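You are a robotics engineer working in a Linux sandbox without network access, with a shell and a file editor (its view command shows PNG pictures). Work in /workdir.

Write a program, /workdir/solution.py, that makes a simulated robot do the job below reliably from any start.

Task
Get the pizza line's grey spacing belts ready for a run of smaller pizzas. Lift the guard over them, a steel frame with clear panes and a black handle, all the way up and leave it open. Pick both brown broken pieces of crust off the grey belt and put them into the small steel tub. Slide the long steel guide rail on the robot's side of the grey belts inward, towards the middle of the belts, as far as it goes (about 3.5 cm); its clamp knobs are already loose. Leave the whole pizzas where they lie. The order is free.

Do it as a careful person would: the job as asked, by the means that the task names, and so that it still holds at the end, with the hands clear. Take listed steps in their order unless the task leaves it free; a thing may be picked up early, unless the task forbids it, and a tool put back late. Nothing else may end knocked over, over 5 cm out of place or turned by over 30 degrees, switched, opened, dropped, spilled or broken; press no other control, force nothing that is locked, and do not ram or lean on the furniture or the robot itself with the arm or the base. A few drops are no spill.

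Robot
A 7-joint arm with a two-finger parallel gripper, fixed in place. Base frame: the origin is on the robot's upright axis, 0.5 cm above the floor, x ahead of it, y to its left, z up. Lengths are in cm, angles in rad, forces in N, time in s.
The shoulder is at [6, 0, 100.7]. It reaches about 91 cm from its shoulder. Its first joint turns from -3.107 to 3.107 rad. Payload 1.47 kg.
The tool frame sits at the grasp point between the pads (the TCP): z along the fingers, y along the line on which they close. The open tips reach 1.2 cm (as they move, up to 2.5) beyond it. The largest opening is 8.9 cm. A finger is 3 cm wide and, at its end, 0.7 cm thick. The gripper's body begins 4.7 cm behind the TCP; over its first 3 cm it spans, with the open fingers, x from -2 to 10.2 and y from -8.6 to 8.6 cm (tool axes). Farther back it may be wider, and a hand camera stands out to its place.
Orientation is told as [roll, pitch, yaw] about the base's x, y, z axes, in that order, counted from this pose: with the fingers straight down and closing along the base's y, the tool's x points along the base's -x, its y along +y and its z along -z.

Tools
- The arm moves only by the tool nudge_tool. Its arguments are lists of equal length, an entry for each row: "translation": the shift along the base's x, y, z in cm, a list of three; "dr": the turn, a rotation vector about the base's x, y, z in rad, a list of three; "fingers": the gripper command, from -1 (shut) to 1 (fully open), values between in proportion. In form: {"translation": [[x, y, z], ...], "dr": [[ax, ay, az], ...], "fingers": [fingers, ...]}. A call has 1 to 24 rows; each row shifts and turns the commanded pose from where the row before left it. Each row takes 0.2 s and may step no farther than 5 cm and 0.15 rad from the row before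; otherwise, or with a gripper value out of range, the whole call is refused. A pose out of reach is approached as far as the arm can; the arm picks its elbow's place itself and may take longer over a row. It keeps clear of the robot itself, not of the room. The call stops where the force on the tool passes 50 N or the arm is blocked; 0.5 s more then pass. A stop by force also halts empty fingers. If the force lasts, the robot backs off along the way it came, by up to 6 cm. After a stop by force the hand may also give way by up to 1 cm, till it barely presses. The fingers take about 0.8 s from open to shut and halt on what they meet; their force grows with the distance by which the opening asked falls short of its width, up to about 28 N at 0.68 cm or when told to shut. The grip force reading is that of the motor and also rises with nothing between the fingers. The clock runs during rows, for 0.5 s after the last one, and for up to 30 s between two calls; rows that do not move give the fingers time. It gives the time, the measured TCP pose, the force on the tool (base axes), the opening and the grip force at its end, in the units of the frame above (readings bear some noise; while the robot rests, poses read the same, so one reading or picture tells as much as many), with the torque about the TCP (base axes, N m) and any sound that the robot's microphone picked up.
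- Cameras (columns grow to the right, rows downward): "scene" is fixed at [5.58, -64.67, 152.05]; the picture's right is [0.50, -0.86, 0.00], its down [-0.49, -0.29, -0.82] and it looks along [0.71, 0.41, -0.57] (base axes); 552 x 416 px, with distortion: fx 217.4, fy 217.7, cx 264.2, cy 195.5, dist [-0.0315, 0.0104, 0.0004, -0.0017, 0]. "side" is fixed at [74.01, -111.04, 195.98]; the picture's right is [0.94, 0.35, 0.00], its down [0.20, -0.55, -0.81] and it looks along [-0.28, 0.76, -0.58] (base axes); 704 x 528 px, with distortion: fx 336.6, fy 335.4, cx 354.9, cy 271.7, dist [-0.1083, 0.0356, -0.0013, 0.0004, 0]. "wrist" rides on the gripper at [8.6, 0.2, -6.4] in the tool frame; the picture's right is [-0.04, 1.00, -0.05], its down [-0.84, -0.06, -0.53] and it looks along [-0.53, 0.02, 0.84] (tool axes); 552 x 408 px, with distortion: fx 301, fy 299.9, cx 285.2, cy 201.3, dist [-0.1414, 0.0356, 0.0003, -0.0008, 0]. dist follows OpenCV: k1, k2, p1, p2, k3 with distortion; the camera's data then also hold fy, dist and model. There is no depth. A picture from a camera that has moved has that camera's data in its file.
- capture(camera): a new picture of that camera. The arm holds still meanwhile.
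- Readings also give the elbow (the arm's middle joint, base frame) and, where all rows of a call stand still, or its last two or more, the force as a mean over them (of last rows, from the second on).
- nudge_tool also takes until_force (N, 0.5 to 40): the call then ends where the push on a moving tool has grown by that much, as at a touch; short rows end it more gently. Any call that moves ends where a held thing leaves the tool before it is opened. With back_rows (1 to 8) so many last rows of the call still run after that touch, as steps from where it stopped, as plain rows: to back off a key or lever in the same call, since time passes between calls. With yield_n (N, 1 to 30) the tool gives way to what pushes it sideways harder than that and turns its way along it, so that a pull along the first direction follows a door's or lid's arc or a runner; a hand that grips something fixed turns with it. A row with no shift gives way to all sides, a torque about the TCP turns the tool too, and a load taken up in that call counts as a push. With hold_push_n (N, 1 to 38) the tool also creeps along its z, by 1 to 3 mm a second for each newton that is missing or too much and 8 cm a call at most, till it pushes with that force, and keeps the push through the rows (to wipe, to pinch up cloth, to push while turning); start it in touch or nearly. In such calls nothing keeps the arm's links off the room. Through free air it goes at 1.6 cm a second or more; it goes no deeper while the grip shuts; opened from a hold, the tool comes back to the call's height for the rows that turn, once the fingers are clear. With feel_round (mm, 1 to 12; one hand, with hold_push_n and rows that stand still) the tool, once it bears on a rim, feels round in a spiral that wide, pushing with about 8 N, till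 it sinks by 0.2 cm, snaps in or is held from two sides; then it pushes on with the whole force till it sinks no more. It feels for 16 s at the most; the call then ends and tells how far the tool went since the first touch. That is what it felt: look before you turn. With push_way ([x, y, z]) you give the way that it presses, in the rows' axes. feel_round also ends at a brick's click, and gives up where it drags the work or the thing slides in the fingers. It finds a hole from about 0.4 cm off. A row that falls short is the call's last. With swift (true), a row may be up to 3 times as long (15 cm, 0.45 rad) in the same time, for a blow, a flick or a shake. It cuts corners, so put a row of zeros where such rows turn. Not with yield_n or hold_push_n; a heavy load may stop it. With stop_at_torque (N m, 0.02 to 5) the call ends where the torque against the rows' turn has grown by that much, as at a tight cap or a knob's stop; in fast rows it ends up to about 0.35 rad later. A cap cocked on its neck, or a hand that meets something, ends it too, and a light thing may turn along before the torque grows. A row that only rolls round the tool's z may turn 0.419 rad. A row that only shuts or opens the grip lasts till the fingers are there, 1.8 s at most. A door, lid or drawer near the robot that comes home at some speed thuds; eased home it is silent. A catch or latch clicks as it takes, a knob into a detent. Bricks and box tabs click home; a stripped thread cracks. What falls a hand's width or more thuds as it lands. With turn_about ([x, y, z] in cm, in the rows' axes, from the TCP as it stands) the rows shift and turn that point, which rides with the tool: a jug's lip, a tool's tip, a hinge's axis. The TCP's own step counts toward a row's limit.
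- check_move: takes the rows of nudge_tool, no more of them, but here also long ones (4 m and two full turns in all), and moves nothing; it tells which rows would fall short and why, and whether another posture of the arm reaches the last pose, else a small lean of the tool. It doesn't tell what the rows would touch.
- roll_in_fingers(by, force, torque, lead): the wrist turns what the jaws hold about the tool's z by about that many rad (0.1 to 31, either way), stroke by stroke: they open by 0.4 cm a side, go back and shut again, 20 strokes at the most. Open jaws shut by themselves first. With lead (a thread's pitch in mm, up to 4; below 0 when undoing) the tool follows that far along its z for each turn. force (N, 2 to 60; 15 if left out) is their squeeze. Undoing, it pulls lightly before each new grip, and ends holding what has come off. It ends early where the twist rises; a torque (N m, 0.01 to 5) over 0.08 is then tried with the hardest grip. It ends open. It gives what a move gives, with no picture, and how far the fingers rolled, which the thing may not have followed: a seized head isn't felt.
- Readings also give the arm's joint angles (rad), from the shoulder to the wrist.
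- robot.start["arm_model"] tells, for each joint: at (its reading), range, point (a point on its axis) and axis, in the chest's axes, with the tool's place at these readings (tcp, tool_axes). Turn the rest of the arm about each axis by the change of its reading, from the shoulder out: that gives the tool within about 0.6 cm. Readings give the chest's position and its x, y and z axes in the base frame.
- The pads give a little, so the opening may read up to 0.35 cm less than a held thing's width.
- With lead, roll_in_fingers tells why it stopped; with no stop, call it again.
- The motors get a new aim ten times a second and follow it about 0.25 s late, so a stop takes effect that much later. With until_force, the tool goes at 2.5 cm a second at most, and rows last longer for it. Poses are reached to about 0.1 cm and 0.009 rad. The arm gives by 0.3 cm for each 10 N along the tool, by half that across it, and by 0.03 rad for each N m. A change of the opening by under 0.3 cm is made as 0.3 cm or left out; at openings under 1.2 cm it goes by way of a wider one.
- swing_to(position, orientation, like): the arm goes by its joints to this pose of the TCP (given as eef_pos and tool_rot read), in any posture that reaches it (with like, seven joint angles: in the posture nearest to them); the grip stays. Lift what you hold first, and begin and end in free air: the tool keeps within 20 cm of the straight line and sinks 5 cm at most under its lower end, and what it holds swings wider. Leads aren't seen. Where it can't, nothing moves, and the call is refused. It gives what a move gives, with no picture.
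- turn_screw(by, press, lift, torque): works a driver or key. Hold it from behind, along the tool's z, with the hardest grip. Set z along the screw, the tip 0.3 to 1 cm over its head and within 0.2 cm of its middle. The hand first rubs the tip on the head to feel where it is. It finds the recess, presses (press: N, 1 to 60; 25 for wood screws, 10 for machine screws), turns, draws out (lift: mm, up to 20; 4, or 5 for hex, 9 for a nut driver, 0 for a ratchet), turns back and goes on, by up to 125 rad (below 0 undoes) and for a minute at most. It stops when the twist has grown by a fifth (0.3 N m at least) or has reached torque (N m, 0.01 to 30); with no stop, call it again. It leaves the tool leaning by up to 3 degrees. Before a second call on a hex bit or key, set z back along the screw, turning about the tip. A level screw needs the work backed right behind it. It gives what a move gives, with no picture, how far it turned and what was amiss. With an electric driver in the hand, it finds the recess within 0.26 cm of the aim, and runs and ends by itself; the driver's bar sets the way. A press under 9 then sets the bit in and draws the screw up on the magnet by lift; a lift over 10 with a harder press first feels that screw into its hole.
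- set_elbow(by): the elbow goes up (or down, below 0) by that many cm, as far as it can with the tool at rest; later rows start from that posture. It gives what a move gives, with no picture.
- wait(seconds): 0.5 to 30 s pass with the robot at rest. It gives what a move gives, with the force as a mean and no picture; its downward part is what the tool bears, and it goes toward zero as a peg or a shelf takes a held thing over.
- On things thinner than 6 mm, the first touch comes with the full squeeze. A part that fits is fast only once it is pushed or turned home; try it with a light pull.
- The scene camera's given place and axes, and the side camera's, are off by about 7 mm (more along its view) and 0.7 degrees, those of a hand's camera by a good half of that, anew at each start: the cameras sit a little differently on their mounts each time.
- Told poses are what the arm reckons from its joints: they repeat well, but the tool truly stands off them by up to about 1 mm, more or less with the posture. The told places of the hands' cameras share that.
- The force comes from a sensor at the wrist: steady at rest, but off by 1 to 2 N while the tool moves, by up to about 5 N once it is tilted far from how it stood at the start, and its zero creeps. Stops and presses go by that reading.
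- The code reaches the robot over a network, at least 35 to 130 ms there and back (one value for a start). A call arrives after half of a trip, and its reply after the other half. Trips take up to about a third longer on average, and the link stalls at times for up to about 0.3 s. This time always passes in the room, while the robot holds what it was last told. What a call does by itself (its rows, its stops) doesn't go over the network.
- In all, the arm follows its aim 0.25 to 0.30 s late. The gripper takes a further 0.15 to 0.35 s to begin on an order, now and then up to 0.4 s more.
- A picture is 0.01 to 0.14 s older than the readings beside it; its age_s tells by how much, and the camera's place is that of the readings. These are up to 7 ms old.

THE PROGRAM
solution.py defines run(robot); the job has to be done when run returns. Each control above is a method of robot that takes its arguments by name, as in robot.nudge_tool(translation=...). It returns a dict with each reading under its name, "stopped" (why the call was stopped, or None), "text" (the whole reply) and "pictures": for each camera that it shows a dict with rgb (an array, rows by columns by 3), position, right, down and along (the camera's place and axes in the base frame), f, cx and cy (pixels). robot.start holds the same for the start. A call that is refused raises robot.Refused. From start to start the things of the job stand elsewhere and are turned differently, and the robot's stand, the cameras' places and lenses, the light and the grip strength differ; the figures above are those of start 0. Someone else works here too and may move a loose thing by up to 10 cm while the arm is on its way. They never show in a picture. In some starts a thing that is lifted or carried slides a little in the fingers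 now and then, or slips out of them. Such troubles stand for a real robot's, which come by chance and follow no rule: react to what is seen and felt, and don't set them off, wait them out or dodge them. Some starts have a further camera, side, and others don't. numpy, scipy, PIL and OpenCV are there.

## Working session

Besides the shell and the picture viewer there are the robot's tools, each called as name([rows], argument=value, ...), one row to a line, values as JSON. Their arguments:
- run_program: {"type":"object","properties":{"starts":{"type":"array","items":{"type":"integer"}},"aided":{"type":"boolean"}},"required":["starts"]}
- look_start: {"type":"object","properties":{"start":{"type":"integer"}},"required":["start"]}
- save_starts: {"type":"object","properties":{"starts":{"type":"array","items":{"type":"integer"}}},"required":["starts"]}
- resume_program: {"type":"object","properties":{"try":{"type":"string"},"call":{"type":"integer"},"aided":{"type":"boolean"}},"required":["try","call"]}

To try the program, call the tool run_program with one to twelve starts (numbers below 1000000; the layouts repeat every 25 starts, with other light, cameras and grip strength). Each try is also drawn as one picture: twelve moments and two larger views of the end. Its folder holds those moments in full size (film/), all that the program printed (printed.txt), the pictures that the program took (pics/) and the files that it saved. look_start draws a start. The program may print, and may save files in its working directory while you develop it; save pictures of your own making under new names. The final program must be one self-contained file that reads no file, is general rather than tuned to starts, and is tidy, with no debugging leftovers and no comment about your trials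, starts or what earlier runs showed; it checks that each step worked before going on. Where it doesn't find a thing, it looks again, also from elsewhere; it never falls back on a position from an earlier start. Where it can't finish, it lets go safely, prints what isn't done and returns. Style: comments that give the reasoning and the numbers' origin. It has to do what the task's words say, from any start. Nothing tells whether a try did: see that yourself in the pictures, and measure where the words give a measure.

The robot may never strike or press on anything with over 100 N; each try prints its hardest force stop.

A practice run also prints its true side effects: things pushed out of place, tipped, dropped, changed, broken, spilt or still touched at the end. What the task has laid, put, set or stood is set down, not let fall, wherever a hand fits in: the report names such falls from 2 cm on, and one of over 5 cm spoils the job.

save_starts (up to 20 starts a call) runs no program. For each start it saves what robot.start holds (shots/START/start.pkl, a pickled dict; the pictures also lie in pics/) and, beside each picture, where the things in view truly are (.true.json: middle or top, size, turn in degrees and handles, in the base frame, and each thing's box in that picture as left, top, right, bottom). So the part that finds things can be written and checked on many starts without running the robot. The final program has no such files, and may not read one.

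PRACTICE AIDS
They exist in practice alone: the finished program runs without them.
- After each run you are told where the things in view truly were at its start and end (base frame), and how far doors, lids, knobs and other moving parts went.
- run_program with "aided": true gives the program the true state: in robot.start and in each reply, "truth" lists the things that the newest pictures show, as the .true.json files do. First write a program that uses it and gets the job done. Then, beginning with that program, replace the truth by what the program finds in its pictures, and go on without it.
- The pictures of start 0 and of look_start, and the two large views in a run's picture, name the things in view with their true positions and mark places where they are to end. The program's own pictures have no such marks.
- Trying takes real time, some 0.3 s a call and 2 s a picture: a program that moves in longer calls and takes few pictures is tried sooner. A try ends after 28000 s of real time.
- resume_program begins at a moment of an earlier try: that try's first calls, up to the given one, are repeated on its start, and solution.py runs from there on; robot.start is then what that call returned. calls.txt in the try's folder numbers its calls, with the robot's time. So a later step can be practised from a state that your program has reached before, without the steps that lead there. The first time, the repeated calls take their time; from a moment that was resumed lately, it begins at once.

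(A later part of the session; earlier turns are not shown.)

```bash
cd /workdir && ls && wc -l src/*.py && cat src/p1.py
```

```text
ba.py
ba2.py
ba3.py
dev.py
ed.py
ex1.py
ex2.py
ex3.py
ex4.py
ex5.py
fake.py
lib0.py
mont.py
off.py
ortho.py
pics
runs
shots
solution.py
spy.txt
src
start0
summ.py
summ2.py
summ3.py
t1.py
t2.py
t3.py
t4.py
t5.py
t6.py
t7.py
t8.py
t9.py
tmp
vw.py
   69 src/devhook.py
  552 src/p1.py
  344 src/p3.py
   18 src/stub.py
  983 total
"""Get the pizza line ready: open the guard, clear the two crusts, slide the rail in.

The line is one rigid machine, so the program first finds where it stands and then works in
the line's own frame (cm):
    x  across the belts, away from the robot; 0 at the post that carries the guide rail
    y  along the belts, from the blue belt towards the guard; 0 at the same post
    z  up; 0 on the belts
The machine's and the hand's dimensions were measured by triangulation with the robot's cameras.
Whatever can stand differently (the machine, guard, rail, crusts, tub, pizzas) is looked for.
"""
import heapq
import itertools
import warnings
from collections import namedtuple

import cv2
import numpy as np
from scipy import ndimage
from scipy.optimize import least_squares
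from scipy.spatial.transform import Rotation


class Trouble(Exception):
    """A step did not work; the message says what was seen or felt."""


# ------------------------------------------------------------------------------------ geometry

Pose = namedtuple('Pose', 'at axes')        # TCP and the tool's axes as columns
X, Y, Z = np.eye(3)
FINGERS_DOWN = np.diag([-1.0, 1.0, -1.0])   # the tool's axes where tool_rot reads zero


def turn(vector):
    """Rotation matrix (or matrices) of a rotation vector."""
    return Rotation.from_rotvec(vector).as_matrix()


def turn_between(first, second):
    """Rotation vector (or vectors) that takes the first axes to the second."""
    return Rotation.from_matrix(second @ np.swapaxes(first, -1, -2)).as_rotvec()


def length(vectors):
    return np.linalg.norm(vectors, axis=-1)


def unit(vectors):
    return vectors / length(vectors)[..., None]


def bearing(vector):
    """Compass angle of a vector in degrees."""
    return np.degrees(np.arctan2(vector[1], vector[0]))


def level(heading):
    """Level unit vector at a compass angle in degrees."""
    return np.array([np.cos(np.radians(heading)), np.sin(np.radians(heading)), 0.0])


def aim(heading, tilt, roll=0.0):
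    """Tool axes with the fingers tilted from straight down towards a heading (degrees).

    Without roll the fingers close along a level line and the hand camera is on top.
    """
    return Rotation.from_euler('ZYZ', [heading, 180 - tilt, 180 + roll], degrees=True).as_matrix()


def subdivide(poses, step, angle):
    """The same path, first pose included, in straight steps of at most step cm and angle rad."""
    fine = [poses[0]]
    for first, second in zip(poses, poses[1:]):
        shift, spin = second.at - first.at, turn_between(first.axes, second.axes)
        count = int(max(length(shift) / step, length(spin) / angle)) + 1
        fine += [Pose(first.at + shift * part, turn(spin * part) @ first.axes)
                 for part in np.arange(1, count + 1) / count]
    return fine


def shifted(pose, shift):
    return Pose(pose.at + shift, pose.axes)


class Solid:
    """A box whose edges along one of its axes may be rounded, up to a full cylinder."""

    def __init__(self, xs, ys, zs, radius=0.0, along=2, origin=(0, 0, 0), axes=np.eye(3)):
        spans = np.array([xs, ys, zs], float)
        order = [(along + 1) % 3, (along + 2) % 3, along]
        self.middle = origin + axes @ spans.mean(axis=1)
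        self.half = (np.ptp(spans, axis=1) / 2)[order] - [radius, radius, 0]
        self.axes, self.radius = axes[:, order], radius

    def distance(self, points):
        """Signed distance of points from the surface, below zero inside."""
        def corner(a, b):
            return np.hypot(np.maximum(a, 0), np.maximum(b, 0)) + np.minimum(np.maximum(a, b), 0)
        out = np.abs((points - self.middle) @ self.axes) - self.half
        return corner(corner(out[..., 0], out[..., 1]) - self.radius, out[..., 2])


def nearest(parts, without, points, far=10.0):
    """Distance of points from named groups of solids; beyond far it does not matter."""
    middle = points.reshape(-1, 3).mean(axis=0)
    within = length(points - middle).max() + far
    distance = np.full(points.shape[:-1], far)
    for solid in (solid for name in parts if name not in without for solid in parts[name]):
        if solid.distance(middle) < within:
            distance = np.minimum(distance, solid.distance(points))
    return distance


# --------------------------------------------------------------------------------- the machine

BELT_HEIGHT = 90.0                          # over the base; the stand differs by about 1 cm
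HINGE = np.array([61.35, 0.0, 36.5])        # the guard turns about y through this point
GUARD_OPEN = 52.0                           # degrees from shut to its stop
RAIL_TRAVEL = 3.5                           # from the task
RAIL_TOP, RAIL_OUTER, RAIL_INNER = 4.6, -1.3, 2.1
RAIL_KINK, RAIL_FLARE = -9.5, 9.0           # before this y the rail flares out by 9 degrees
PIZZA_RADIUS, PIZZA_TOP = 14.2, 2.1
CRUST_TOP = 1.3
TUB_HALF, TUB_HEIGHT, TUB_CORNER = np.array([9.6, 8.45]), 7.7, 3.0   # outside of its rim
TUB_FLOOR = 0.5

FIXED_PARTS = {
    'belts': [Solid((-9, 48), (-150, 130), (-90, 0))],
    'frame': [
        Solid((-15, -9), (-38, 130), (-90, -6)),                # beam beside the grey belts
        Solid((-21, -12), (-6, 20), (-30, -14)),                # air knobs and their hoses
        Solid((-9, -5), (-150, -37.6), (0, 3.9)),               # white guides of the blue belt
        Solid((39, 70), (-150, -37.6), (0, 3.9)),
        Solid((-30.4, -8.4), (-150, -37.6), (-21, 9), 6, 1),    # covers beside the blue belt
        Solid((43, 66), (-150, -37.6), (-21, 9), 6, 1),
        Solid((35, 46), (-36, 130), (0, RAIL_TOP)),             # far guide rail
        Solid((58, 100), (-25, 130), (-90, 40)),                # control cabinet
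        Solid((-14.4, 48), (1.5, 3.3), (13.7, 15.5), 0.9, 0),   # cross rod and its upright
        Solid((-14.5, -12.3), (1.4, 3.6), (-10, 15.5), 1.1),
        Solid((17.6, 20.4), (0.8, 3.6), (10.8, 21), 1.4),       # clamp of the sensor rod
        Solid((18.1, 19.7), (-33.4, 45), (17.1, 18.7), 0.8, 1),  # sensor rod and its cable
        Solid((18.1, 19.7), (-27, 3), (18.4, 20.2), 0.8, 1),
        Solid((16.5, 22), (-29.3, -25.8), (9.5, 20)),           # laser eye on its plate
    ]}
GUARD_PARTS = {                                                 # as it stands when shut
    'guard': [
        Solid((-19, -15), (-6.8, 95), (-10.6, 22)),             # front
        Solid((0, 18.5), (-6.8, 95), (-9, 0), origin=(-19, 0, 22), axes=turn(-Y * np.pi / 4)),
        Solid((-6, 60), (-6.8, 95), (23, 35.5)),                # roof with its end plates
        Solid((-17, -8), (-7, 0), (-10, -5))],                  # tongue of the safety switch
    'handle': [Solid((-23.8, -19), (-2.7, 15.7), (-5.5, -3))]}


def on_guard(points, angle):
    """Where points of the shut guard are when it is open by angle degrees (broadcasts)."""
    cos, sin = np.cos(np.radians(angle)), np.sin(np.radians(angle))
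    x, y, z = np.moveaxis(points - HINGE, -1, 0)
    return HINGE + np.stack(np.broadcast_arrays(x * cos + z * sin, y, z * cos - x * sin), axis=-1)


def handle_bar(y):
    """Middle of the handle's bowed bar on the shut guard; its posts are at y = -1.4 and 14.4."""
    y = np.asarray(y, float)
    return np.stack([-22.9 + 1.3 * ((y - 6.5) / 7.9) ** 2, y, np.full_like(y, -4.25)], axis=-1)


Tub = namedtuple('Tub', 'at heading scale')
Crust = namedtuple('Crust', 'at heading length width')          # at: on the surface beneath it


class Line:
    """Where the machine stands, the state of its movable parts, and the room they leave."""

    def __init__(self, place):
        self.move_to(place)
        self.guard = (0.0, 15.0)            # the angles that it may stand at: shut or ajar
        self.rail = 0.0
        self.tub = None
        self.pizzas = []
        self.crusts = []                    # those that the hand is not going for

    def move_to(self, place):
        """place: the frame's origin (x, y, z) and its turn (rad) in the robot's base frame."""
        self.place = np.array(place, float)
        self.origin, self.axes = self.place[:3], turn(Z * self.place[3])

    def from_base(self, pose):
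        return Pose((pose.at - self.origin) @ self.axes, self.axes.T @ pose.axes)

    def to_base(self, pose):
        return Pose(self.origin + self.axes @ pose.at, self.axes @ pose.axes)

    def parts(self):
        base = self.from_base(Pose(np.zeros(3), np.eye(3)))
        on_base = dict(origin=base.at, axes=base.axes)
        slid = X * self.rail
        parts = dict(
            FIXED_PARTS,
            stand=[Solid((-13.5, -5.5), (12.5, 20.5), (70, 150), 4, **on_base),     # camera mast
                   Solid((-16, 2), (6, 27), (148, 162), **on_base),
                   Solid((-18, 24), (-20, 24), (0, 75), **on_base),                 # plate
                   Solid((-1, 13), (-7, 7), (75, 88), 7, **on_base)],               # arm's foot
            rail=[Solid((RAIL_OUTER, RAIL_INNER), (RAIL_KINK, 100), (0, RAIL_TOP), origin=slid),
                  Solid((RAIL_OUTER, RAIL_INNER), (-26.2, 0), (0, RAIL_TOP),
                        origin=slid + Y * RAIL_KINK, axes=turn(-Z * np.radians(RAIL_FLARE)))],
            clamp=[Solid((-1, 1.2), (-1, 1.2), (0, 14), 1.1, origin=slid),
                   Solid((-2, 2.4), (-3.4, 5), (12.5, 19.5), origin=slid)],
            pizza=[Solid((-PIZZA_RADIUS, PIZZA_RADIUS), (-PIZZA_RADIUS, PIZZA_RADIUS),
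                         (0, PIZZA_TOP), PIZZA_RADIUS, origin=middle) for middle in self.pizzas],
            crust=[Solid((-c.length / 2, c.length / 2), (-c.width / 2, c.width / 2), (0, CRUST_TOP),
                         origin=c.at, axes=turn(Z * np.radians(c.heading))) for c in self.crusts])
        if self.tub is None:                # until it is seen it may be anywhere on the blue belt
            parts['tub'] = [Solid((-7, 41), (-110, -48), (0, 8.2))]
        else:                               # four walls, as thick as the rim and the draft
            (a, b), top = TUB_HALF * self.tub.scale, (0, TUB_HEIGHT * self.tub.scale)
            on_tub = dict(origin=self.tub.at, axes=turn(Z * np.radians(self.tub.heading)))
            parts['tub'] = [wall for s in (-1, 1) for wall in (
                Solid((s * (a - 1.8), s * a), (-b, b), top, **on_tub),
                Solid((-a, a), (s * (b - 1.8), s * b), top, **on_tub))]
        return parts

    def distance(self, points, without=(), guard=None):
        """Distance of points from the nearest part; guard may give one angle for each point."""
        angles = np.linspace(*self.guard, 1 + int(np.ptp(self.guard) / 4))
        return np.min([nearest(self.parts(), without, points)]
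                      + [nearest(GUARD_PARTS, without, on_guard(points, -angle))
                         for angle in (angles if guard is None else [guard])], axis=0)


# ---------------------------------------------------------------------------- the arm and hand

WIDEST = 8.9
FINGER_HALF = 1.5                           # half a finger's width


def tip_reach(opening):
    """How far the tips stand beyond the TCP: the linkage draws them back as it opens."""
    return np.interp(opening, [0, 2.7, 4.9, 7, WIDEST], [2.5, 2.45, 2.25, 1.85, 1.2])


def hand_balls(opening):
    """The fingers and the rest of the hand as balls: rows of x, y, z, radius in tool axes."""
    pad, tip, both = opening / 2, tip_reach(opening), (-1, 1)
    fingers = [(x, s * (pad + 0.35), z, 0.4) for x in (-1.2, 0, 1.2) for s in both
               for z in (tip - 0.3, 0.5)]
    fingers += [(x, s * (pad + 0.6), -1.2, 0.7) for x in (-0.9, 0.9) for s in both]
    body = [(0, s * (pad + 1.8), -3.0, 1.4) for s in both]                          # linkage
    body += [(0, s * (0.8 * pad + 4.1), -4.9, 1.1) for s in both]
    body += [(0, y, -6.6, 2.3) for y in (-3.2, 0, 3.2)]                             # housing
    body += [(0, s * y, z, r) for s in both for y, z, r in ((2.5, -9.3, 2.9), (1.6, -12, 3.4))]
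    body += [(0, 0, z, 3.9) for z in np.arange(-26, -13, 2)]                        # wrist
    body += [(0, -4.4, -16, 1.3)]                                                   # plug
    body += [(-5.1, s, z, 0.8) for s in both for z in (-9, -11.3)]                  # back block
    body += [(x, s * 0.9, z, 0.5) for s in both                                     # camera
             for x, z in ((9.45, -7.15), (10.3, -8.6), (8.65, -9.55), (7.8, -8.1))]
    body += [(9.05, 0, -8.35, 1.3)]
    body += [(3.6 + 0.85 * k, 0, -12.2 + 0.55 * k, 0.65) for k in range(6)]         # its strut
    return np.array(fingers), np.array(body)


class Arm:
    """Kinematics from robot.start['arm_model'], for many postures at once."""

    def __init__(self, start, line):
        model, chest = start['arm_model'], np.array(start['chest position'])
        self.line = line
        self.rest = np.array(model['at'])
        self.points = np.array(model['point']) + chest
        self.axes = unit(np.array(model['axis']))
        self.tool = Pose(np.array(model['tcp']) + chest,
                         Rotation.from_matrix(np.array(model['tool_axes']).T).as_matrix())
        # Stay off the joints' ends, and do not fold the elbow or the wrist onto the arm itself.
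        self.low, self.high = np.array(model['range']).T + [[0.08], [-0.08]]
        self.high[3], self.low[5], self.high[5] = 2.85, -1.2, 2.5

    def forward(self, joints):
        """TCPs, tool axes, and a point on and the direction of each joint's axis."""
        base = self.line.from_base(Pose(np.zeros(3), np.eye(3)))
        shift, spin = np.tile(base.at, (len(joints), 1)), np.tile(base.axes, (len(joints), 1, 1))
        points, axes = [], []
        for point, axis, change in zip(self.points, self.axes, (joints - self.rest).T):
            points.append(shift + spin @ point)
            axes.append(spin @ axis)
            spin = spin @ turn(np.outer(change, axis))
            shift = points[-1] - spin @ point
        return (shift + spin @ self.tool.at, spin @ self.tool.axes,
                np.stack(points, axis=1), np.stack(axes, axis=1))

    def shoulder(self):
        return (self.points[1] - self.line.origin) @ self.line.axes

    def spare_reach(self, pose):
        """The wrist is 24.7 cm behind the TCP, 7.6 aside, and 64.9 from the shoulder at most."""
        back = pose.axes.T @ (pose.at - self.shoulder()) - 24.7 * Z
        return 64.9 - np.hypot(back[2], length(back[:2]) - 7.6)

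    def strain(self, joints):
        """How far postures are from plain ones: twisted, leaning far back or tightly folded."""
        return (0.15 * np.abs(joints[..., [2, 4]]).sum(axis=-1)
                + 3 * np.maximum(-0.7 - joints[..., 1], 0) + 3 * np.maximum(joints[..., 3] - 2.5, 0))

    def solve(self, joints, pose, rounds):
        """Step postures to a pose by least joint motion, as the robot does along its rows."""
        for done in range(rounds + 1):
            at, tool, points, axes = self.forward(joints)
            error = np.hstack([(pose.at - at) / 30, turn_between(tool, pose.axes)])  # 30 cm ~ 1 rad
            if done == rounds or length(error).max() < 5e-4:
                return joints, length(error) < 3e-3
            slope = np.concatenate([np.cross(axes, at[:, None] - points) / 30, axes], axis=2)
            damped = slope.transpose(0, 2, 1) @ slope + 3e-4 * np.eye(6)
            step = (slope @ np.linalg.solve(damped, error[..., None]))[..., 0]
            step /= np.maximum(1, np.abs(step).max(axis=1, keepdims=True) / 0.4)
            joints = np.clip(joints + step, self.low, self.high)

    def postures(self, pose, now):
        """Different postures that reach a pose, with the elbow swung to either side."""
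        ahead = np.radians(bearing(self.line.to_base(pose).at - self.points[1]))
        seeds = [now] + [[ahead - 0.6 * swing, lean, swing, 1.5, twist, 0.8, roll - twist]
                         for swing in np.linspace(-1.5, 1.5, 9) for lean in (-0.4, 0.6)
                         for twist in (-1.5, 0, 1.5) for roll in (-1.5, 1.5)]
        joints, reached = self.solve(np.clip(seeds, self.low, self.high), pose, 30)
        joints = joints[reached]
        return joints[np.sort(np.unique(np.round(joints / 0.2), axis=0, return_index=True)[1])]

    def trace(self, joints, poses):
        """The joint paths (posture, step, joint) of those postures that can follow the poses."""
        paths = joints[:, None]
        for pose in poses[1:]:
            if not len(paths):
                break
            joints, reached = self.solve(paths[:, -1], pose, 8)
            smooth = np.abs(joints - paths[:, -1]).max(axis=1) < 0.45
            paths = np.concatenate([paths, joints[:, None]], axis=1)[reached & smooth]
        return paths

    def link_balls(self, joints):
        """The links from the upper arm to the wrist as balls: middles and radii."""
        _, _, points, axes = self.forward(joints)
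        shoulder, elbow, wrist = points[:, 1], points[:, 3], points[:, 4]
        upper, elbow_pin, fore, wrist_pin = (axes[:, k] for k in (2, 3, 4, 5))
        heel = wrist - 27 * fore
        rods = [(shoulder + 14 * upper, shoulder + 20 * upper, 6.0, 2),
                (elbow + elbow_pin, elbow - 7 * elbow_pin, 5.2, 3),
                (heel - 7 * elbow_pin, heel, 5.2, 3),
                (heel + 4 * fore, wrist - 15 * fore, 5.0, 3),
                (wrist - 11 * fore - 3.5 * wrist_pin, wrist - 5.5 * wrist_pin, 4.3, 4),
                (wrist - 2.5 * wrist_pin, wrist, 4.2, 2)]
        middles = [a + (b - a) * part for a, b, _, count in rods
                   for part in np.linspace(0, 1, count)]
        return np.stack(middles, axis=1), np.array([r for *_, r, n in rods for _ in range(n)])


Plan = namedtuple('Plan', 'room joints')        # the links' least clearance; where to begin
Way = namedtuple('Way', 'cost poses opening')   # cost: its drawbacks, on the scale of 1 / clearance


class Hand:
    """Moves the robot in the line's frame, on ways that are checked against the machine."""

    def __init__(self, robot, line):
        self.robot, self.line = robot, line
        self.arm = Arm(robot.start, line)
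        self.reading = robot.start
        self.aimed = line.to_base(self.pose)        # the pose and the opening last commanded
        self.asked = min(self.opening, WIDEST)
        self.load = np.zeros((0, 4))        # what the fingers hold, as balls in tool axes
        self.trail = []                     # poses passed since the last swing
        self.refused = []                   # postures that the robot would not swing to
        self.random = np.random.default_rng(0)

    @property
    def pose(self):
        axes = Rotation.from_euler('xyz', self.reading['tool_rot']).as_matrix() @ FINGERS_DOWN
        return self.line.from_base(Pose(np.array(self.reading['eef_pos']), axes))

    @property
    def joints(self):
        return np.array(self.reading['joint angles'])

    @property
    def opening(self):
        return self.reading['gripper_width']

    @property
    def force(self):
        return np.array(self.reading['wrist_force']) @ self.line.axes

    def hand_room(self, poses, opening, touching=(), guard=None):
        """The hand's clearance at each pose; the fingers may touch the parts that are named."""
        at, axes = np.array([p.at for p in poses]), np.array([p.axes for p in poses])
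        guard = None if guard is None else np.asarray(guard)[:, None]
        fingers, body = hand_balls(opening)
        rooms = []
        for balls, without in ((np.vstack([fingers, self.load]), touching), (body, ())):
            middles = at[:, None] + balls[:, :3] @ axes.transpose(0, 2, 1)
            rooms.append((self.line.distance(middles, without, guard) - balls[:, 3]).min(axis=1))
        return np.minimum(*rooms)

    def arm_room(self, paths, guard=None):
        """The links' clearance at each step of joint paths (path, step, joint)."""
        middles, radii = self.arm.link_balls(paths.reshape(-1, 7))
        middles = middles.reshape(*paths.shape[:2], -1, 3)
        guard = None if guard is None else np.asarray(guard)[:, None]
        room = (self.line.distance(middles, guard=guard) - radii).min(axis=2)
        return np.min([room] + [10 * (length(paths - bad) - 0.2) for bad in self.refused], axis=0)

    def plan(self, poses, guard=None, from_here=False):
        """The best posture in which to begin a path of close-set poses, or None."""
        first = self.joints[None] if from_here else self.arm.postures(poses[0], self.joints)
        paths = self.arm.trace(first, poses)
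        if not len(paths):
            return None
        room = self.arm_room(paths, guard).min(axis=1)
        slack = np.minimum(paths - self.arm.low, self.arm.high - paths).min(axis=(1, 2))
        change = length(paths[:, 0] - self.joints)
        strain = self.arm.strain(paths).mean(axis=1)
        # Clearance counts up to 3.5 cm; then come free joints, a plain posture and a short way.
        merit = np.minimum(room, 3.5) + 4 * np.minimum(slack, 0.2) - strain - 0.15 * change
        best = np.argmax(merit)
        return Plan(room[best], paths[best, 0]) if room[best] > 0.3 else None

    def choose(self, ways, touching=(), from_here=False):
        """The way with the least cost and risk that the arm can follow, and its plan."""
        spare = [min(map(self.arm.spare_reach, way.poses[from_here:])) for way in ways]
        queue = [(way.cost + 0.5 / spare[k], k, None)
                 for k, way in enumerate(ways) if spare[k] > 0.3]
        heapq.heapify(queue)
        tries = 60                          # of the arm's postures, which take the most time
        while queue and tries:              # a way is rated only while it could still be the best
            cost, k, known = heapq.heappop(queue)
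            if isinstance(known, Plan):
                return ways[k], known
            if known is None:
                poses = subdivide(ways[k].poses, 1.0, 0.06)
                room = np.minimum(self.hand_room(poses, ways[k].opening, touching), 3)
                if room.min() > 0.1:
                    risk = 1 / room - 1 / 3
                    heapq.heappush(queue, (cost + risk.max() + risk.mean(), k, poses))
            else:
                tries -= 1
                plan = self.plan(known, from_here=from_here)
                if plan:
                    heapq.heappush(queue, (cost + max(0, 2 / plan.room - 2 / 3), k, plan))
        planned = [entry for entry in queue if isinstance(entry[2], Plan)]
        return (ways[min(planned)[1]], min(planned)[2]) if planned else (None, None)

    def room(self, postures):
        """The clearance of hand and links in each posture; none where the hand nears the arm."""
        at, axes, points, _ = self.arm.forward(postures)
        return np.min([self.hand_room(list(map(Pose, at, axes)), self.opening),
                       self.arm_room(postures[None])[0], length(at - points[:, 1]) - 19], axis=0)

    def route(self, goal):
        """Postures to swing through: random ways grow from both ends until two of them meet."""
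        ends = np.array([self.joints, goal])
        end_room = self.room(ends)
        if end_room[1] < 0:
            raise Trouble('no room for the arm there')

        def is_clear(first, second):        # 3 cm off everything; less only near a cramped end
            path = np.linspace(first, second, int(np.abs(second - first).max() / 0.05) + 2)
            wanted = (end_room - 0.3 + 2 * length(path[:, None] - ends)).min(axis=1)
            return (self.room(path) > np.minimum(wanted, 3)).all()

        trees = [[[end]] for end in ends]
        way = list(ends) if is_clear(*ends) else None
        for attempt in range(1000):
            if way:
                break
            mine, other = trees[attempt % 2], trees[1 - attempt % 2]
            target = ends[0] + (goal - ends[0]) * self.random.random()
            target = np.clip(target + self.random.normal(0, 0.6, 7), self.arm.low, self.arm.high)
            stem = min(mine, key=lambda w: length(w[-1] - target))
            tip = stem[-1] + (target - stem[-1]) / max(1, length(target - stem[-1]) / 0.4)
            if is_clear(stem[-1], tip):
                mine.append(stem + [tip])
                rest = min(other, key=lambda w: length(w[-1] - tip))
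                if is_clear(tip, rest[-1]):
                    way = (mine[-1] + rest[::-1])[::-1 if attempt % 2 else 1]
        if not way:
            raise Trouble('no clear way for the arm')
        corners, k = [], 0
        while k < len(way) - 1:             # leave out every corner that is not needed
            k = next(n for n in range(len(way) - 1, k, -1) if n == k + 1 or is_clear(way[k], way[n]))
            corners.append(way[k])
        return corners

    def swing(self, goal):
        """Take up a posture, in hops so short that the robot goes straight by its joints."""
        for _ in range(3):
            corners = [self.joints, *self.route(goal)]
            hops = [hop for a, b in zip(corners, corners[1:])
                    for hop in np.linspace(a, b, int(np.abs(b - a).max() / 0.7) + 2)[1:]]
            if all(map(self.hop, hops)):
                return
        raise Trouble('the robot refuses to swing there')

    def hop(self, joints):
        at, axes, _, _ = self.arm.forward(joints[None])
        pose = self.line.to_base(Pose(at[0], axes[0]))
        with warnings.catch_warnings():     # at a gimbal lock any of the answers will do
            warnings.simplefilter('ignore')
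            angles = Rotation.from_matrix(pose.axes @ FINGERS_DOWN).as_euler('xyz')
        try:
            self.reading = self.robot.swing_to(position=pose.at.tolist(),
                                               orientation=angles.tolist(), like=joints.tolist())
        except self.robot.Refused:
            self.refused.append(joints)
            return False
        if self.reading['stopped']:
            self.aimed = self.line.to_base(self.pose)
            raise Trouble(f'a swing was stopped: {self.reading["stopped"]}')
        self.aimed, self.trail = pose, [self.pose]
        return True

    def follow(self, poses, step=2.5, **options):
        """Run along straight lines through the poses; gives why it stopped early, or None."""
        fine = subdivide([self.aimed, *map(self.line.to_base, poses)], step, step * 0.04)
        for begin in range(0, len(fine) - 1, 24):
            rows = list(zip(fine[begin:], fine[begin + 1:begin + 25]))
            self.reading = self.robot.nudge_tool(
                translation=[(b.at - a.at).tolist() for a, b in rows],
                dr=[turn_between(a.axes, b.axes).tolist() for a, b in rows],
                fingers=[2 * self.asked / WIDEST - 1] * len(rows), **options)
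            self.aimed = rows[-1][1]
            if self.reading['stopped'] or length(self.aimed.at - self.reading['eef_pos']) > 2:
                self.aimed = self.line.to_base(self.pose)
                return self.reading['stopped'] or 'the arm fell short'
        self.trail += poses
        return None

    def move(self, poses, step=2.5, **options):
        """Like follow, where nothing should be met."""
        stopped = self.follow(poses, step, **options)
        if stopped:
            raise Trouble(f'a move was stopped: {stopped}')

    def go(self, pose):
        """Bring the tool to a pose in free air; False if that is cramped or awkward to reach."""
        if self.arm.spare_reach(pose) < 1 or self.hand_room([pose], self.opening)[0] < 3:
            return False
        plan = self.plan([pose])
        if plan is None or plan.room < 3 or self.arm.strain(plan.joints) > 0.4:
            return False
        self.swing(plan.joints)
        return True

    def grip(self, opening):
        if opening != self.asked:
            self.asked = opening
            self.reading = self.robot.nudge_tool(translation=[[0, 0, 0]], dr=[[0, 0, 0]],
                                                 fingers=[2 * opening / WIDEST - 1])
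```

```bash
cd /workdir && cat src/p3.py
```

```text
# ------------------------------------------------------------------------------ ways of working

FINGER_GAP = 0.1        # between fingers and belt in a pinch: the arm's own accuracy
SQUEEZE = 0.55          # crust is soft: shut fingers tear it, this part of its width takes 1 to 2 N
BAR_WIDTH = 1.65        # the handle's bar, as the gripper reads it


def nearest_heading(heading, wanted):
    """Of a line's two directions, the one nearer to a wanted heading."""
    return wanted + (heading - wanted + 90) % 180 - 90


def lowest_corner(axes, opening):
    """From the TCP to the middle between the lowest corners of the fingers."""
    return axes @ [-FINGER_HALF, 0, tip_reach(opening)]


def fork_pose(angle, slant, side, back=0.4):
    """Fingers above and below the handle's bar, with the camera downstream.

    slant: degrees that they point up against the guard; side: degrees that they point downstream.
    """
    axes = turn(Y * np.radians(angle - slant)) @ aim(side, 90, -90)
    return Pose(on_guard(handle_bar(4.0), angle) - axes[:, 2] * back, axes)


def lift_paths(first):
    """Guard angles and fork poses for lifting the guard, the highest and squarest first.

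    The handle ends 78 cm over the belts, where the arm cannot stand square to the guard, so the
    bar rolls in a loose fork. Its way must always cross the fingers, or it would slide out of them.
    """
    for top, side in itertools.product((51, 50, 49, 48, 47, 45, 42), (10, -10, 25, -25, 40)):
        angles = np.linspace(first, top, 33)
        poses = [fork_pose(angle, np.interp(angle, [4, 18, top - 3], [-5, 15, 55]),
                           np.interp(angle, [20, top], [side, 32])) for angle in angles]
        approach = [shifted(poses[0], -poses[0].axes[:, 2] * back) for back in (8, 6, 4, 2)]
        yield np.r_[[first] * len(approach), angles], approach + poses


def poke_path(first):
    """Guard angles and poses of shut fingers that push the handle up from below, past the stop."""
    angles = np.r_[[first] * 3, np.linspace(first, GUARD_OPEN + 1.2, 12)]
    poses = []
    for angle, back in zip(angles, np.r_[6, 4, 2, np.zeros(12)]):
        axes = turn(Y * np.radians(angle - 82)) @ aim(25, 90)
        poses.append(Pose(on_guard(handle_bar(2.0), angle) - axes[:, 2] * (3.8 + back), axes))
    return angles, poses


def pick_ways(crust, shoulder):
    """Ways to a pinch on a crust: from above, down to the belt, then along it round the crust.

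    The last stretch is for crusts beyond the sensor rod, which the camera has to pass beneath.
    """
    ahead, ways = bearing(crust.at - shoulder), []
    for across, skew in itertools.product((0, 90), (0, -12, 12, -24, 24)):
        long, wide = (crust.width, crust.length) if across else (crust.length, crust.width)
        heading = nearest_heading(crust.heading + across, ahead) + skew
        opening = min(WIDEST, wide + 2.8 + 3 * abs(np.sin(np.radians(skew))))
        for tilt, short in itertools.product((0, 12, 22, 30, 38, 46, 54, 59, 63), (0, 0.6, 1.2)):
            axes = aim(heading, tilt)
            # Only a corner of each pad is as low as the crust; this is where that part is centred.
            patch = np.interp(tilt, [0, 12, 22, 30, 63], [1.5, 1.0, 0.4, 0.1, -0.2])
            pinch = Pose(crust.at - level(heading) * (patch + short) + Z * FINGER_GAP
                         - lowest_corner(axes, wide), axes)
            cost = 0.25 * wide + (skew / 28) ** 2 + 25 * (short / long) ** 2 + tilt / 120
            for slide in (0, 2, 3.5, 5, 6.5, 8, 10, 13, 16):
                low = shifted(pinch, -level(heading) * slide)
                above = shifted(low, Z * 5.5 - level(heading) * 1.5)
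                ways.append(Way(cost + slide / 60, [above, low, pinch], opening))
    return ways


def drop_ways(tub, opening, shoulder, taken):
    """Ways from over the tub's rim to its floor; taken: where crusts lie in it already."""
    ahead, ways = bearing(tub.at - shoulder), []
    for skew, tilt in itertools.product((0, -20, 20, -40, 40), (10, 18, 24, 30, 36, 44, 52)):
        heading = ahead + skew
        axes = aim(heading, tilt)
        for forward, aside, short in itertools.product(np.arange(-3, 5, 1.5), (0, -1.5, 1.5),
                                                       (0, 1.2, 2.4)):
            spot = tub.at + level(heading) * forward + level(heading + 90) * aside
            low = Pose(spot + Z * (TUB_FLOOR + short) - lowest_corner(axes, opening), axes)
            over = shifted(low, Z * (TUB_HEIGHT + 3.5 - short) - level(heading) * tilt / 12)
            crowded = sum(max(0, 1 - length((spot - other)[:2]) / 5) for other in taken)
            ways.append(Way(0.5 * short ** 2 + crowded + abs(skew) / 300, [over, low], opening))
    return ways


def carry_ways(first, last, opening):
    """Ways along the belts, low and well inside their edges, past the laser eye's near side."""
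    ways = [Way(0.3, [first, shifted(first, Z * max(0, last.at[2] - first.at[2])), last], opening)]
    heading = bearing(last.axes[:, 2])
    for x, z, tilt in itertools.product((11, 8, 5, 2), (9.5, 12, 15), (30, 42, 54)):
        past = Pose(np.array([x, -33.0, z]), aim(heading / 2, tilt))
        before = shifted(past, Y * max(0, first.at[1] + 28))
        risen = Pose(np.array([x, max(-46, last.at[1] + 19), max(z, last.at[2])]), past.axes)
        poses = [first, before, past, risen, last] if first.at[1] > -33 else [first, risen, last]
        ways.append(Way((11 - x) / 40 + z / 40, poses, opening))
    return ways


def rail_ways(slid):
    """Ways of shut fingers down beside the rail's outer edge and on to its stop."""
    ways = []
    for y, heading, tilt in itertools.product((-13, -16, -20), (0, 15, 30), (15, 5, 25, 35)):
        edge = RAIL_OUTER + (y - RAIL_KINK) * np.tan(np.radians(RAIL_FLARE))
        touch = Pose(np.array([edge - FINGER_HALF - 0.15, y, RAIL_TOP]), aim(heading, tilt))
        beside = shifted(touch, X * (slid - 2.5))
        poses = [shifted(beside, Z * 6), beside, shifted(touch, X * RAIL_TRAVEL)]
        ways.append(Way(-y / 100 + heading / 200 + abs(tilt - 15) / 100, poses, 0.0))
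    return ways


# -------------------------------------------------------------------------------------- the job

class Job:
    def __init__(self, robot):
        self.robot = robot
        self.line = Line([0, 0, BELT_HEIGHT, 0])
        self.hand = Hand(robot, self.line)
        view, tool = View(robot.start['pictures']['wrist'], self.line), self.hand.pose
        self.lens = tool.axes.T @ (view.pose.at - tool.at)      # the hand camera, in tool axes
        self.sight = tool.axes.T @ view.pose.axes[:, 2]
        self.laid = []                      # where crusts were let go, from the tub's middle

    # ---- looking

    def picture(self, label):
        LABEL[0] = label
        picture = self.robot.capture(camera='wrist')['pictures']['wrist']
        return View(picture, self.line, self.hand)

    def views(self, point, stances, label):
        """Pictures of a point, from each stance (heading, tilt, roll, distance) that has room."""
        for heading, tilt, roll, distance in stances:
            axes = aim(heading, tilt, roll)
            if self.hand.go(Pose(point - axes @ (self.lens + self.sight * distance), axes)):
                yield self.picture(label)

    def views_from_above(self, point, distance, label):
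        ahead = bearing(point - self.hand.arm.shoulder())
        stances = [(ahead + skew, tilt, 0, distance + farther) for farther in (0, 6)
                   for skew, tilt in ((0, 48), (0, 34), (-15, 58), (15, 22), (-25, 40), (0, 70))]
        return itertools.islice(self.views(np.array(point, float), stances, label), 3)

    def find_line(self):
        """Place the line roughly by the fixed cameras, then finely by the hand's camera."""
        self.line.move_to(rough_place(self.robot.start['pictures']))
        self.hand.grip(0)
        for y in (-25, -50):
            view = next(self.views_from_above((12, y, 0), 50, 'survey'))
            self.line.tub = find_tub(view)
            self.line.pizzas = find_pizzas(view)

    # ---- the guard

    def see_guard(self, likely):
        """The guard's angle, by its handle; it is looked for first where it is likely to be."""
        for angle in sorted((5, 20, 35, 50), key=lambda angle: abs(angle - likely)):
            tilt = np.interp(angle, [5, 50], [70, 115])
            stances = [(heading, tilt + more, -90, 27) for more in (0, -18, 18)
                       for heading in (45, 25, 5, 65, -15)]
            views = self.views(on_guard(handle_bar(1.0), angle), stances, 'guard')
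            for view in itertools.islice(views, 2):
                seen = find_guard(view)
                if seen is not None:
                    self.line.guard = (seen, seen)
                    return seen
        raise Trouble("the guard's handle is not to be seen")

    def open_guard(self):
        angle = self.see_guard(self.line.guard[0])
        for _ in range(3):
            if angle > GUARD_OPEN - 1:      # a degree is 1.6 cm at the handle, well measurable
                return
            (self.lift_guard if angle < 40 else self.push_guard_home)(angle)
            angle = self.see_guard(GUARD_OPEN)
        raise Trouble(f'the guard stays at {angle:.0f} of {GUARD_OPEN:.0f} degrees')

    def lift_guard(self, angle):
        hand = self.hand
        lifts = [(hand.plan(poses, angles), angles, poses) for angles, poses in lift_paths(angle)
                 if hand.arm.spare_reach(poses[-1]) > 0.5]
        lifts = [lift for lift in lifts if lift[0]]
        if not lifts:
            raise Trouble("the guard's handle is out of reach")
        plan, angles, poses = max(lifts, key=lambda lift: lift[1][-1] + 2 * min(lift[0].room, 2.5))
        hand.swing(plan.joints)
        hand.grip(5.0)
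        hand.move(poses[:5], until_force=6)
        hand.grip(0)
        if abs(hand.opening - BAR_WIDTH) > 0.6:
            raise Trouble(f'the fingers shut to {hand.opening:.1f} cm where the handle should be')
        hand.grip(hand.opening + 0.9)
        self.line.guard = (0.0, GUARD_OPEN)          # unknown until it has been seen again
        hand.move(poses[5:8], until_force=38)
        hand.move(poses[8:-4], step=2.0)
        hand.follow(poses[-4:], until_force=25)     # the guard's stop may come first
        hand.move([shifted(hand.pose, -hand.pose.axes[:, 2] * 10)])

    def push_guard_home(self, angle):
        hand = self.hand
        angles, poses = poke_path(angle)
        plan = hand.plan(poses, np.minimum(angles, GUARD_OPEN))
        if not plan:
            raise Trouble("the guard's stop is out of reach")
        hand.grip(0)
        hand.swing(plan.joints)
        hand.follow(poses, step=0.4, until_force=20)
        hand.move([shifted(hand.pose, -hand.pose.axes[:, 2] * 10)])

    # ---- the crusts

    def see_crusts(self):
        for view in self.views_from_above((12, -15, 0), 32, 'crusts'):
            return find_crusts(view)

    def clear_crusts(self):
        for _ in range(4):
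            crusts = self.see_crusts()
            if not crusts:
                break
            crusts.sort(key=lambda crust: crust.at[0])
            self.line.crusts = crusts[1:]
            try:
                self.pick(crusts[0])
                self.put_in_tub()
            except Trouble as trouble:
                print('retry:', trouble)
                self.back_out()
                next(self.views_from_above((12, -38, 0), 36, 'lost'), None)
        next(self.views_from_above(self.line.tub.at, 34, 'tubcheck'), None)

    def pick(self, crust):
        hand = self.hand
        under = 'pizza' if crust.at[2] > 1 else 'belts'
        way, plan = hand.choose(pick_ways(crust, hand.arm.shoulder()), (under,))
        if way is None:
            raise Trouble('a crust lies where the fingers cannot get at it')
        hand.swing(plan.joints)
        hand.grip(way.opening)
        # A last look from close by: it is the most exact one, and the crust may have been moved.
        shifts = [seen.at - crust.at for seen in find_crusts(self.picture('close'))]
        shift = min(shifts, key=length, default=None)
        if shift is None or length(shift) > 1.5:
            raise Trouble('the crust is no longer where it was seen')
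        above, low, pinch = (shifted(pose, shift) for pose in way.poses)
        hand.move([above, shifted(low, Z * 1.3)], until_force=3)
        if not hand.follow([shifted(low, -Z * 1.5)], step=0.12, until_force=1.5):
            raise Trouble('nothing is felt where the belt should be')
        felt = (hand.pose.at + lowest_corner(hand.pose.axes, hand.opening) - crust.at) * Z
        log('felt', felt, 'way', way.cost, pinch.at - low.at, np.degrees(np.arccos(-pinch.axes[2, 2])), plan)
        above, low, pinch = (shifted(pose, felt) for pose in (above, low, pinch))
        hand.move([low])
        hand.move([pinch], step=0.4, until_force=5)
        hand.grip(SQUEEZE * crust.width)
        # The crust may swivel about the pads' corners, so it is given the room of a whole circle.
        circle = turn(np.outer(np.arange(12) * np.pi / 6, Y)) @ X * (crust.length / 2 - 1)
        hand.load = np.c_[circle + lowest_corner(np.eye(3), hand.opening), np.ones(12)]
        hand.move([shifted(pinch, Z * 0.25), shifted(low, Z * 0.25), above], step=0.6, until_force=10)
        self.check_hold(self.picture('held'))

    def put_in_tub(self):
        hand, line = self.hand, self.line
        opening = min(WIDEST, hand.opening / SQUEEZE + 1)
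        for _ in range(4):
            taken = [line.tub.at + spot for spot in self.laid]
            drop, _ = hand.choose(drop_ways(line.tub, opening, hand.arm.shoulder(), taken),
                                  ('belts',))
            if drop is None:
                raise Trouble('the tub is out of reach')
            over, low = drop.poses
            carry, plan = hand.choose(carry_ways(hand.pose, over, hand.opening), from_here=True)
            if carry is None:
                raise Trouble('no clear way to the tub')
            log('drop', drop.cost, low.at - line.tub.at, np.degrees(np.arccos(-low.axes[2, 2])), carry.cost, plan.room)
            hand.move(carry.poses[1:], step=2.0)
            view = self.picture('overtub')
            self.check_hold(view)
            before, line.tub = line.tub, find_tub(view)
            if length(line.tub.at - before.at) < 0.8:
                break
        hand.follow([shifted(low, Z * 1.5)], until_force=3) or hand.follow(
            [shifted(low, -Z * 0.5)], step=0.15, until_force=1.5)
        log('let go', hand.pose.at - low.at, hand.opening)
        self.laid.append(hand.pose.at + hand.pose.axes @ hand.load[:, :3].mean(axis=0) - line.tub.at)
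        hand.grip(opening)
        hand.load = hand.load[:0]
        hand.move([over], step=1.2)
        self.picture('laid')

    def check_hold(self, view):
        if not holds_crust(view):
            raise Trouble('the crust slipped out of the fingers')

    # ---- the rail

    def slide_rail(self):
        hand, line = self.hand, self.line
        way, plan = hand.choose(rail_ways(line.rail), ('rail',))
        if way is None:
            raise Trouble('the rail is out of reach')
        above, beside, home = way.poses
        hand.grip(0)
        hand.swing(plan.joints)
        hand.move([beside], until_force=4)
        beyond = shifted(home, X * 1.5)
        if not hand.follow([beyond], step=0.2, until_force=2):
            raise Trouble('nothing is felt where the rail should be')
        met = hand.pose.at[0]
        for force in (16, 28, 40):
            stopped = hand.follow([beyond], step=0.15, until_force=force)
            travel = hand.pose.at[0] - met
            log('rail', force, travel, hand.pose.at[0] - home.at[0], hand.force, stopped)
            if travel > RAIL_TRAVEL - 0.3:
                break
        line.rail = RAIL_TRAVEL
        hand.move([shifted(hand.pose, -X * 2.5), above])

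    def back_out(self):
        """Go back the way the hand came until it has room again."""
        hand = self.hand
        hand.load = hand.load[:0]
        hand.grip(max(hand.opening, 4))
        for pose in hand.trail[::-1]:
            if hand.hand_room([hand.pose], hand.opening)[0] > 2:
                break
            hand.follow([pose], until_force=15)


def run(robot):
    job = Job(robot)
    job.find_line()
    for step in (job.open_guard, job.clear_crusts, job.slide_rail):
        try:
            step()
        except Trouble as trouble:
            print('NOT DONE', step.__name__, trouble)
            job.back_out()
    next(job.views_from_above((15, -30, 0), 48, 'end'), None)
```

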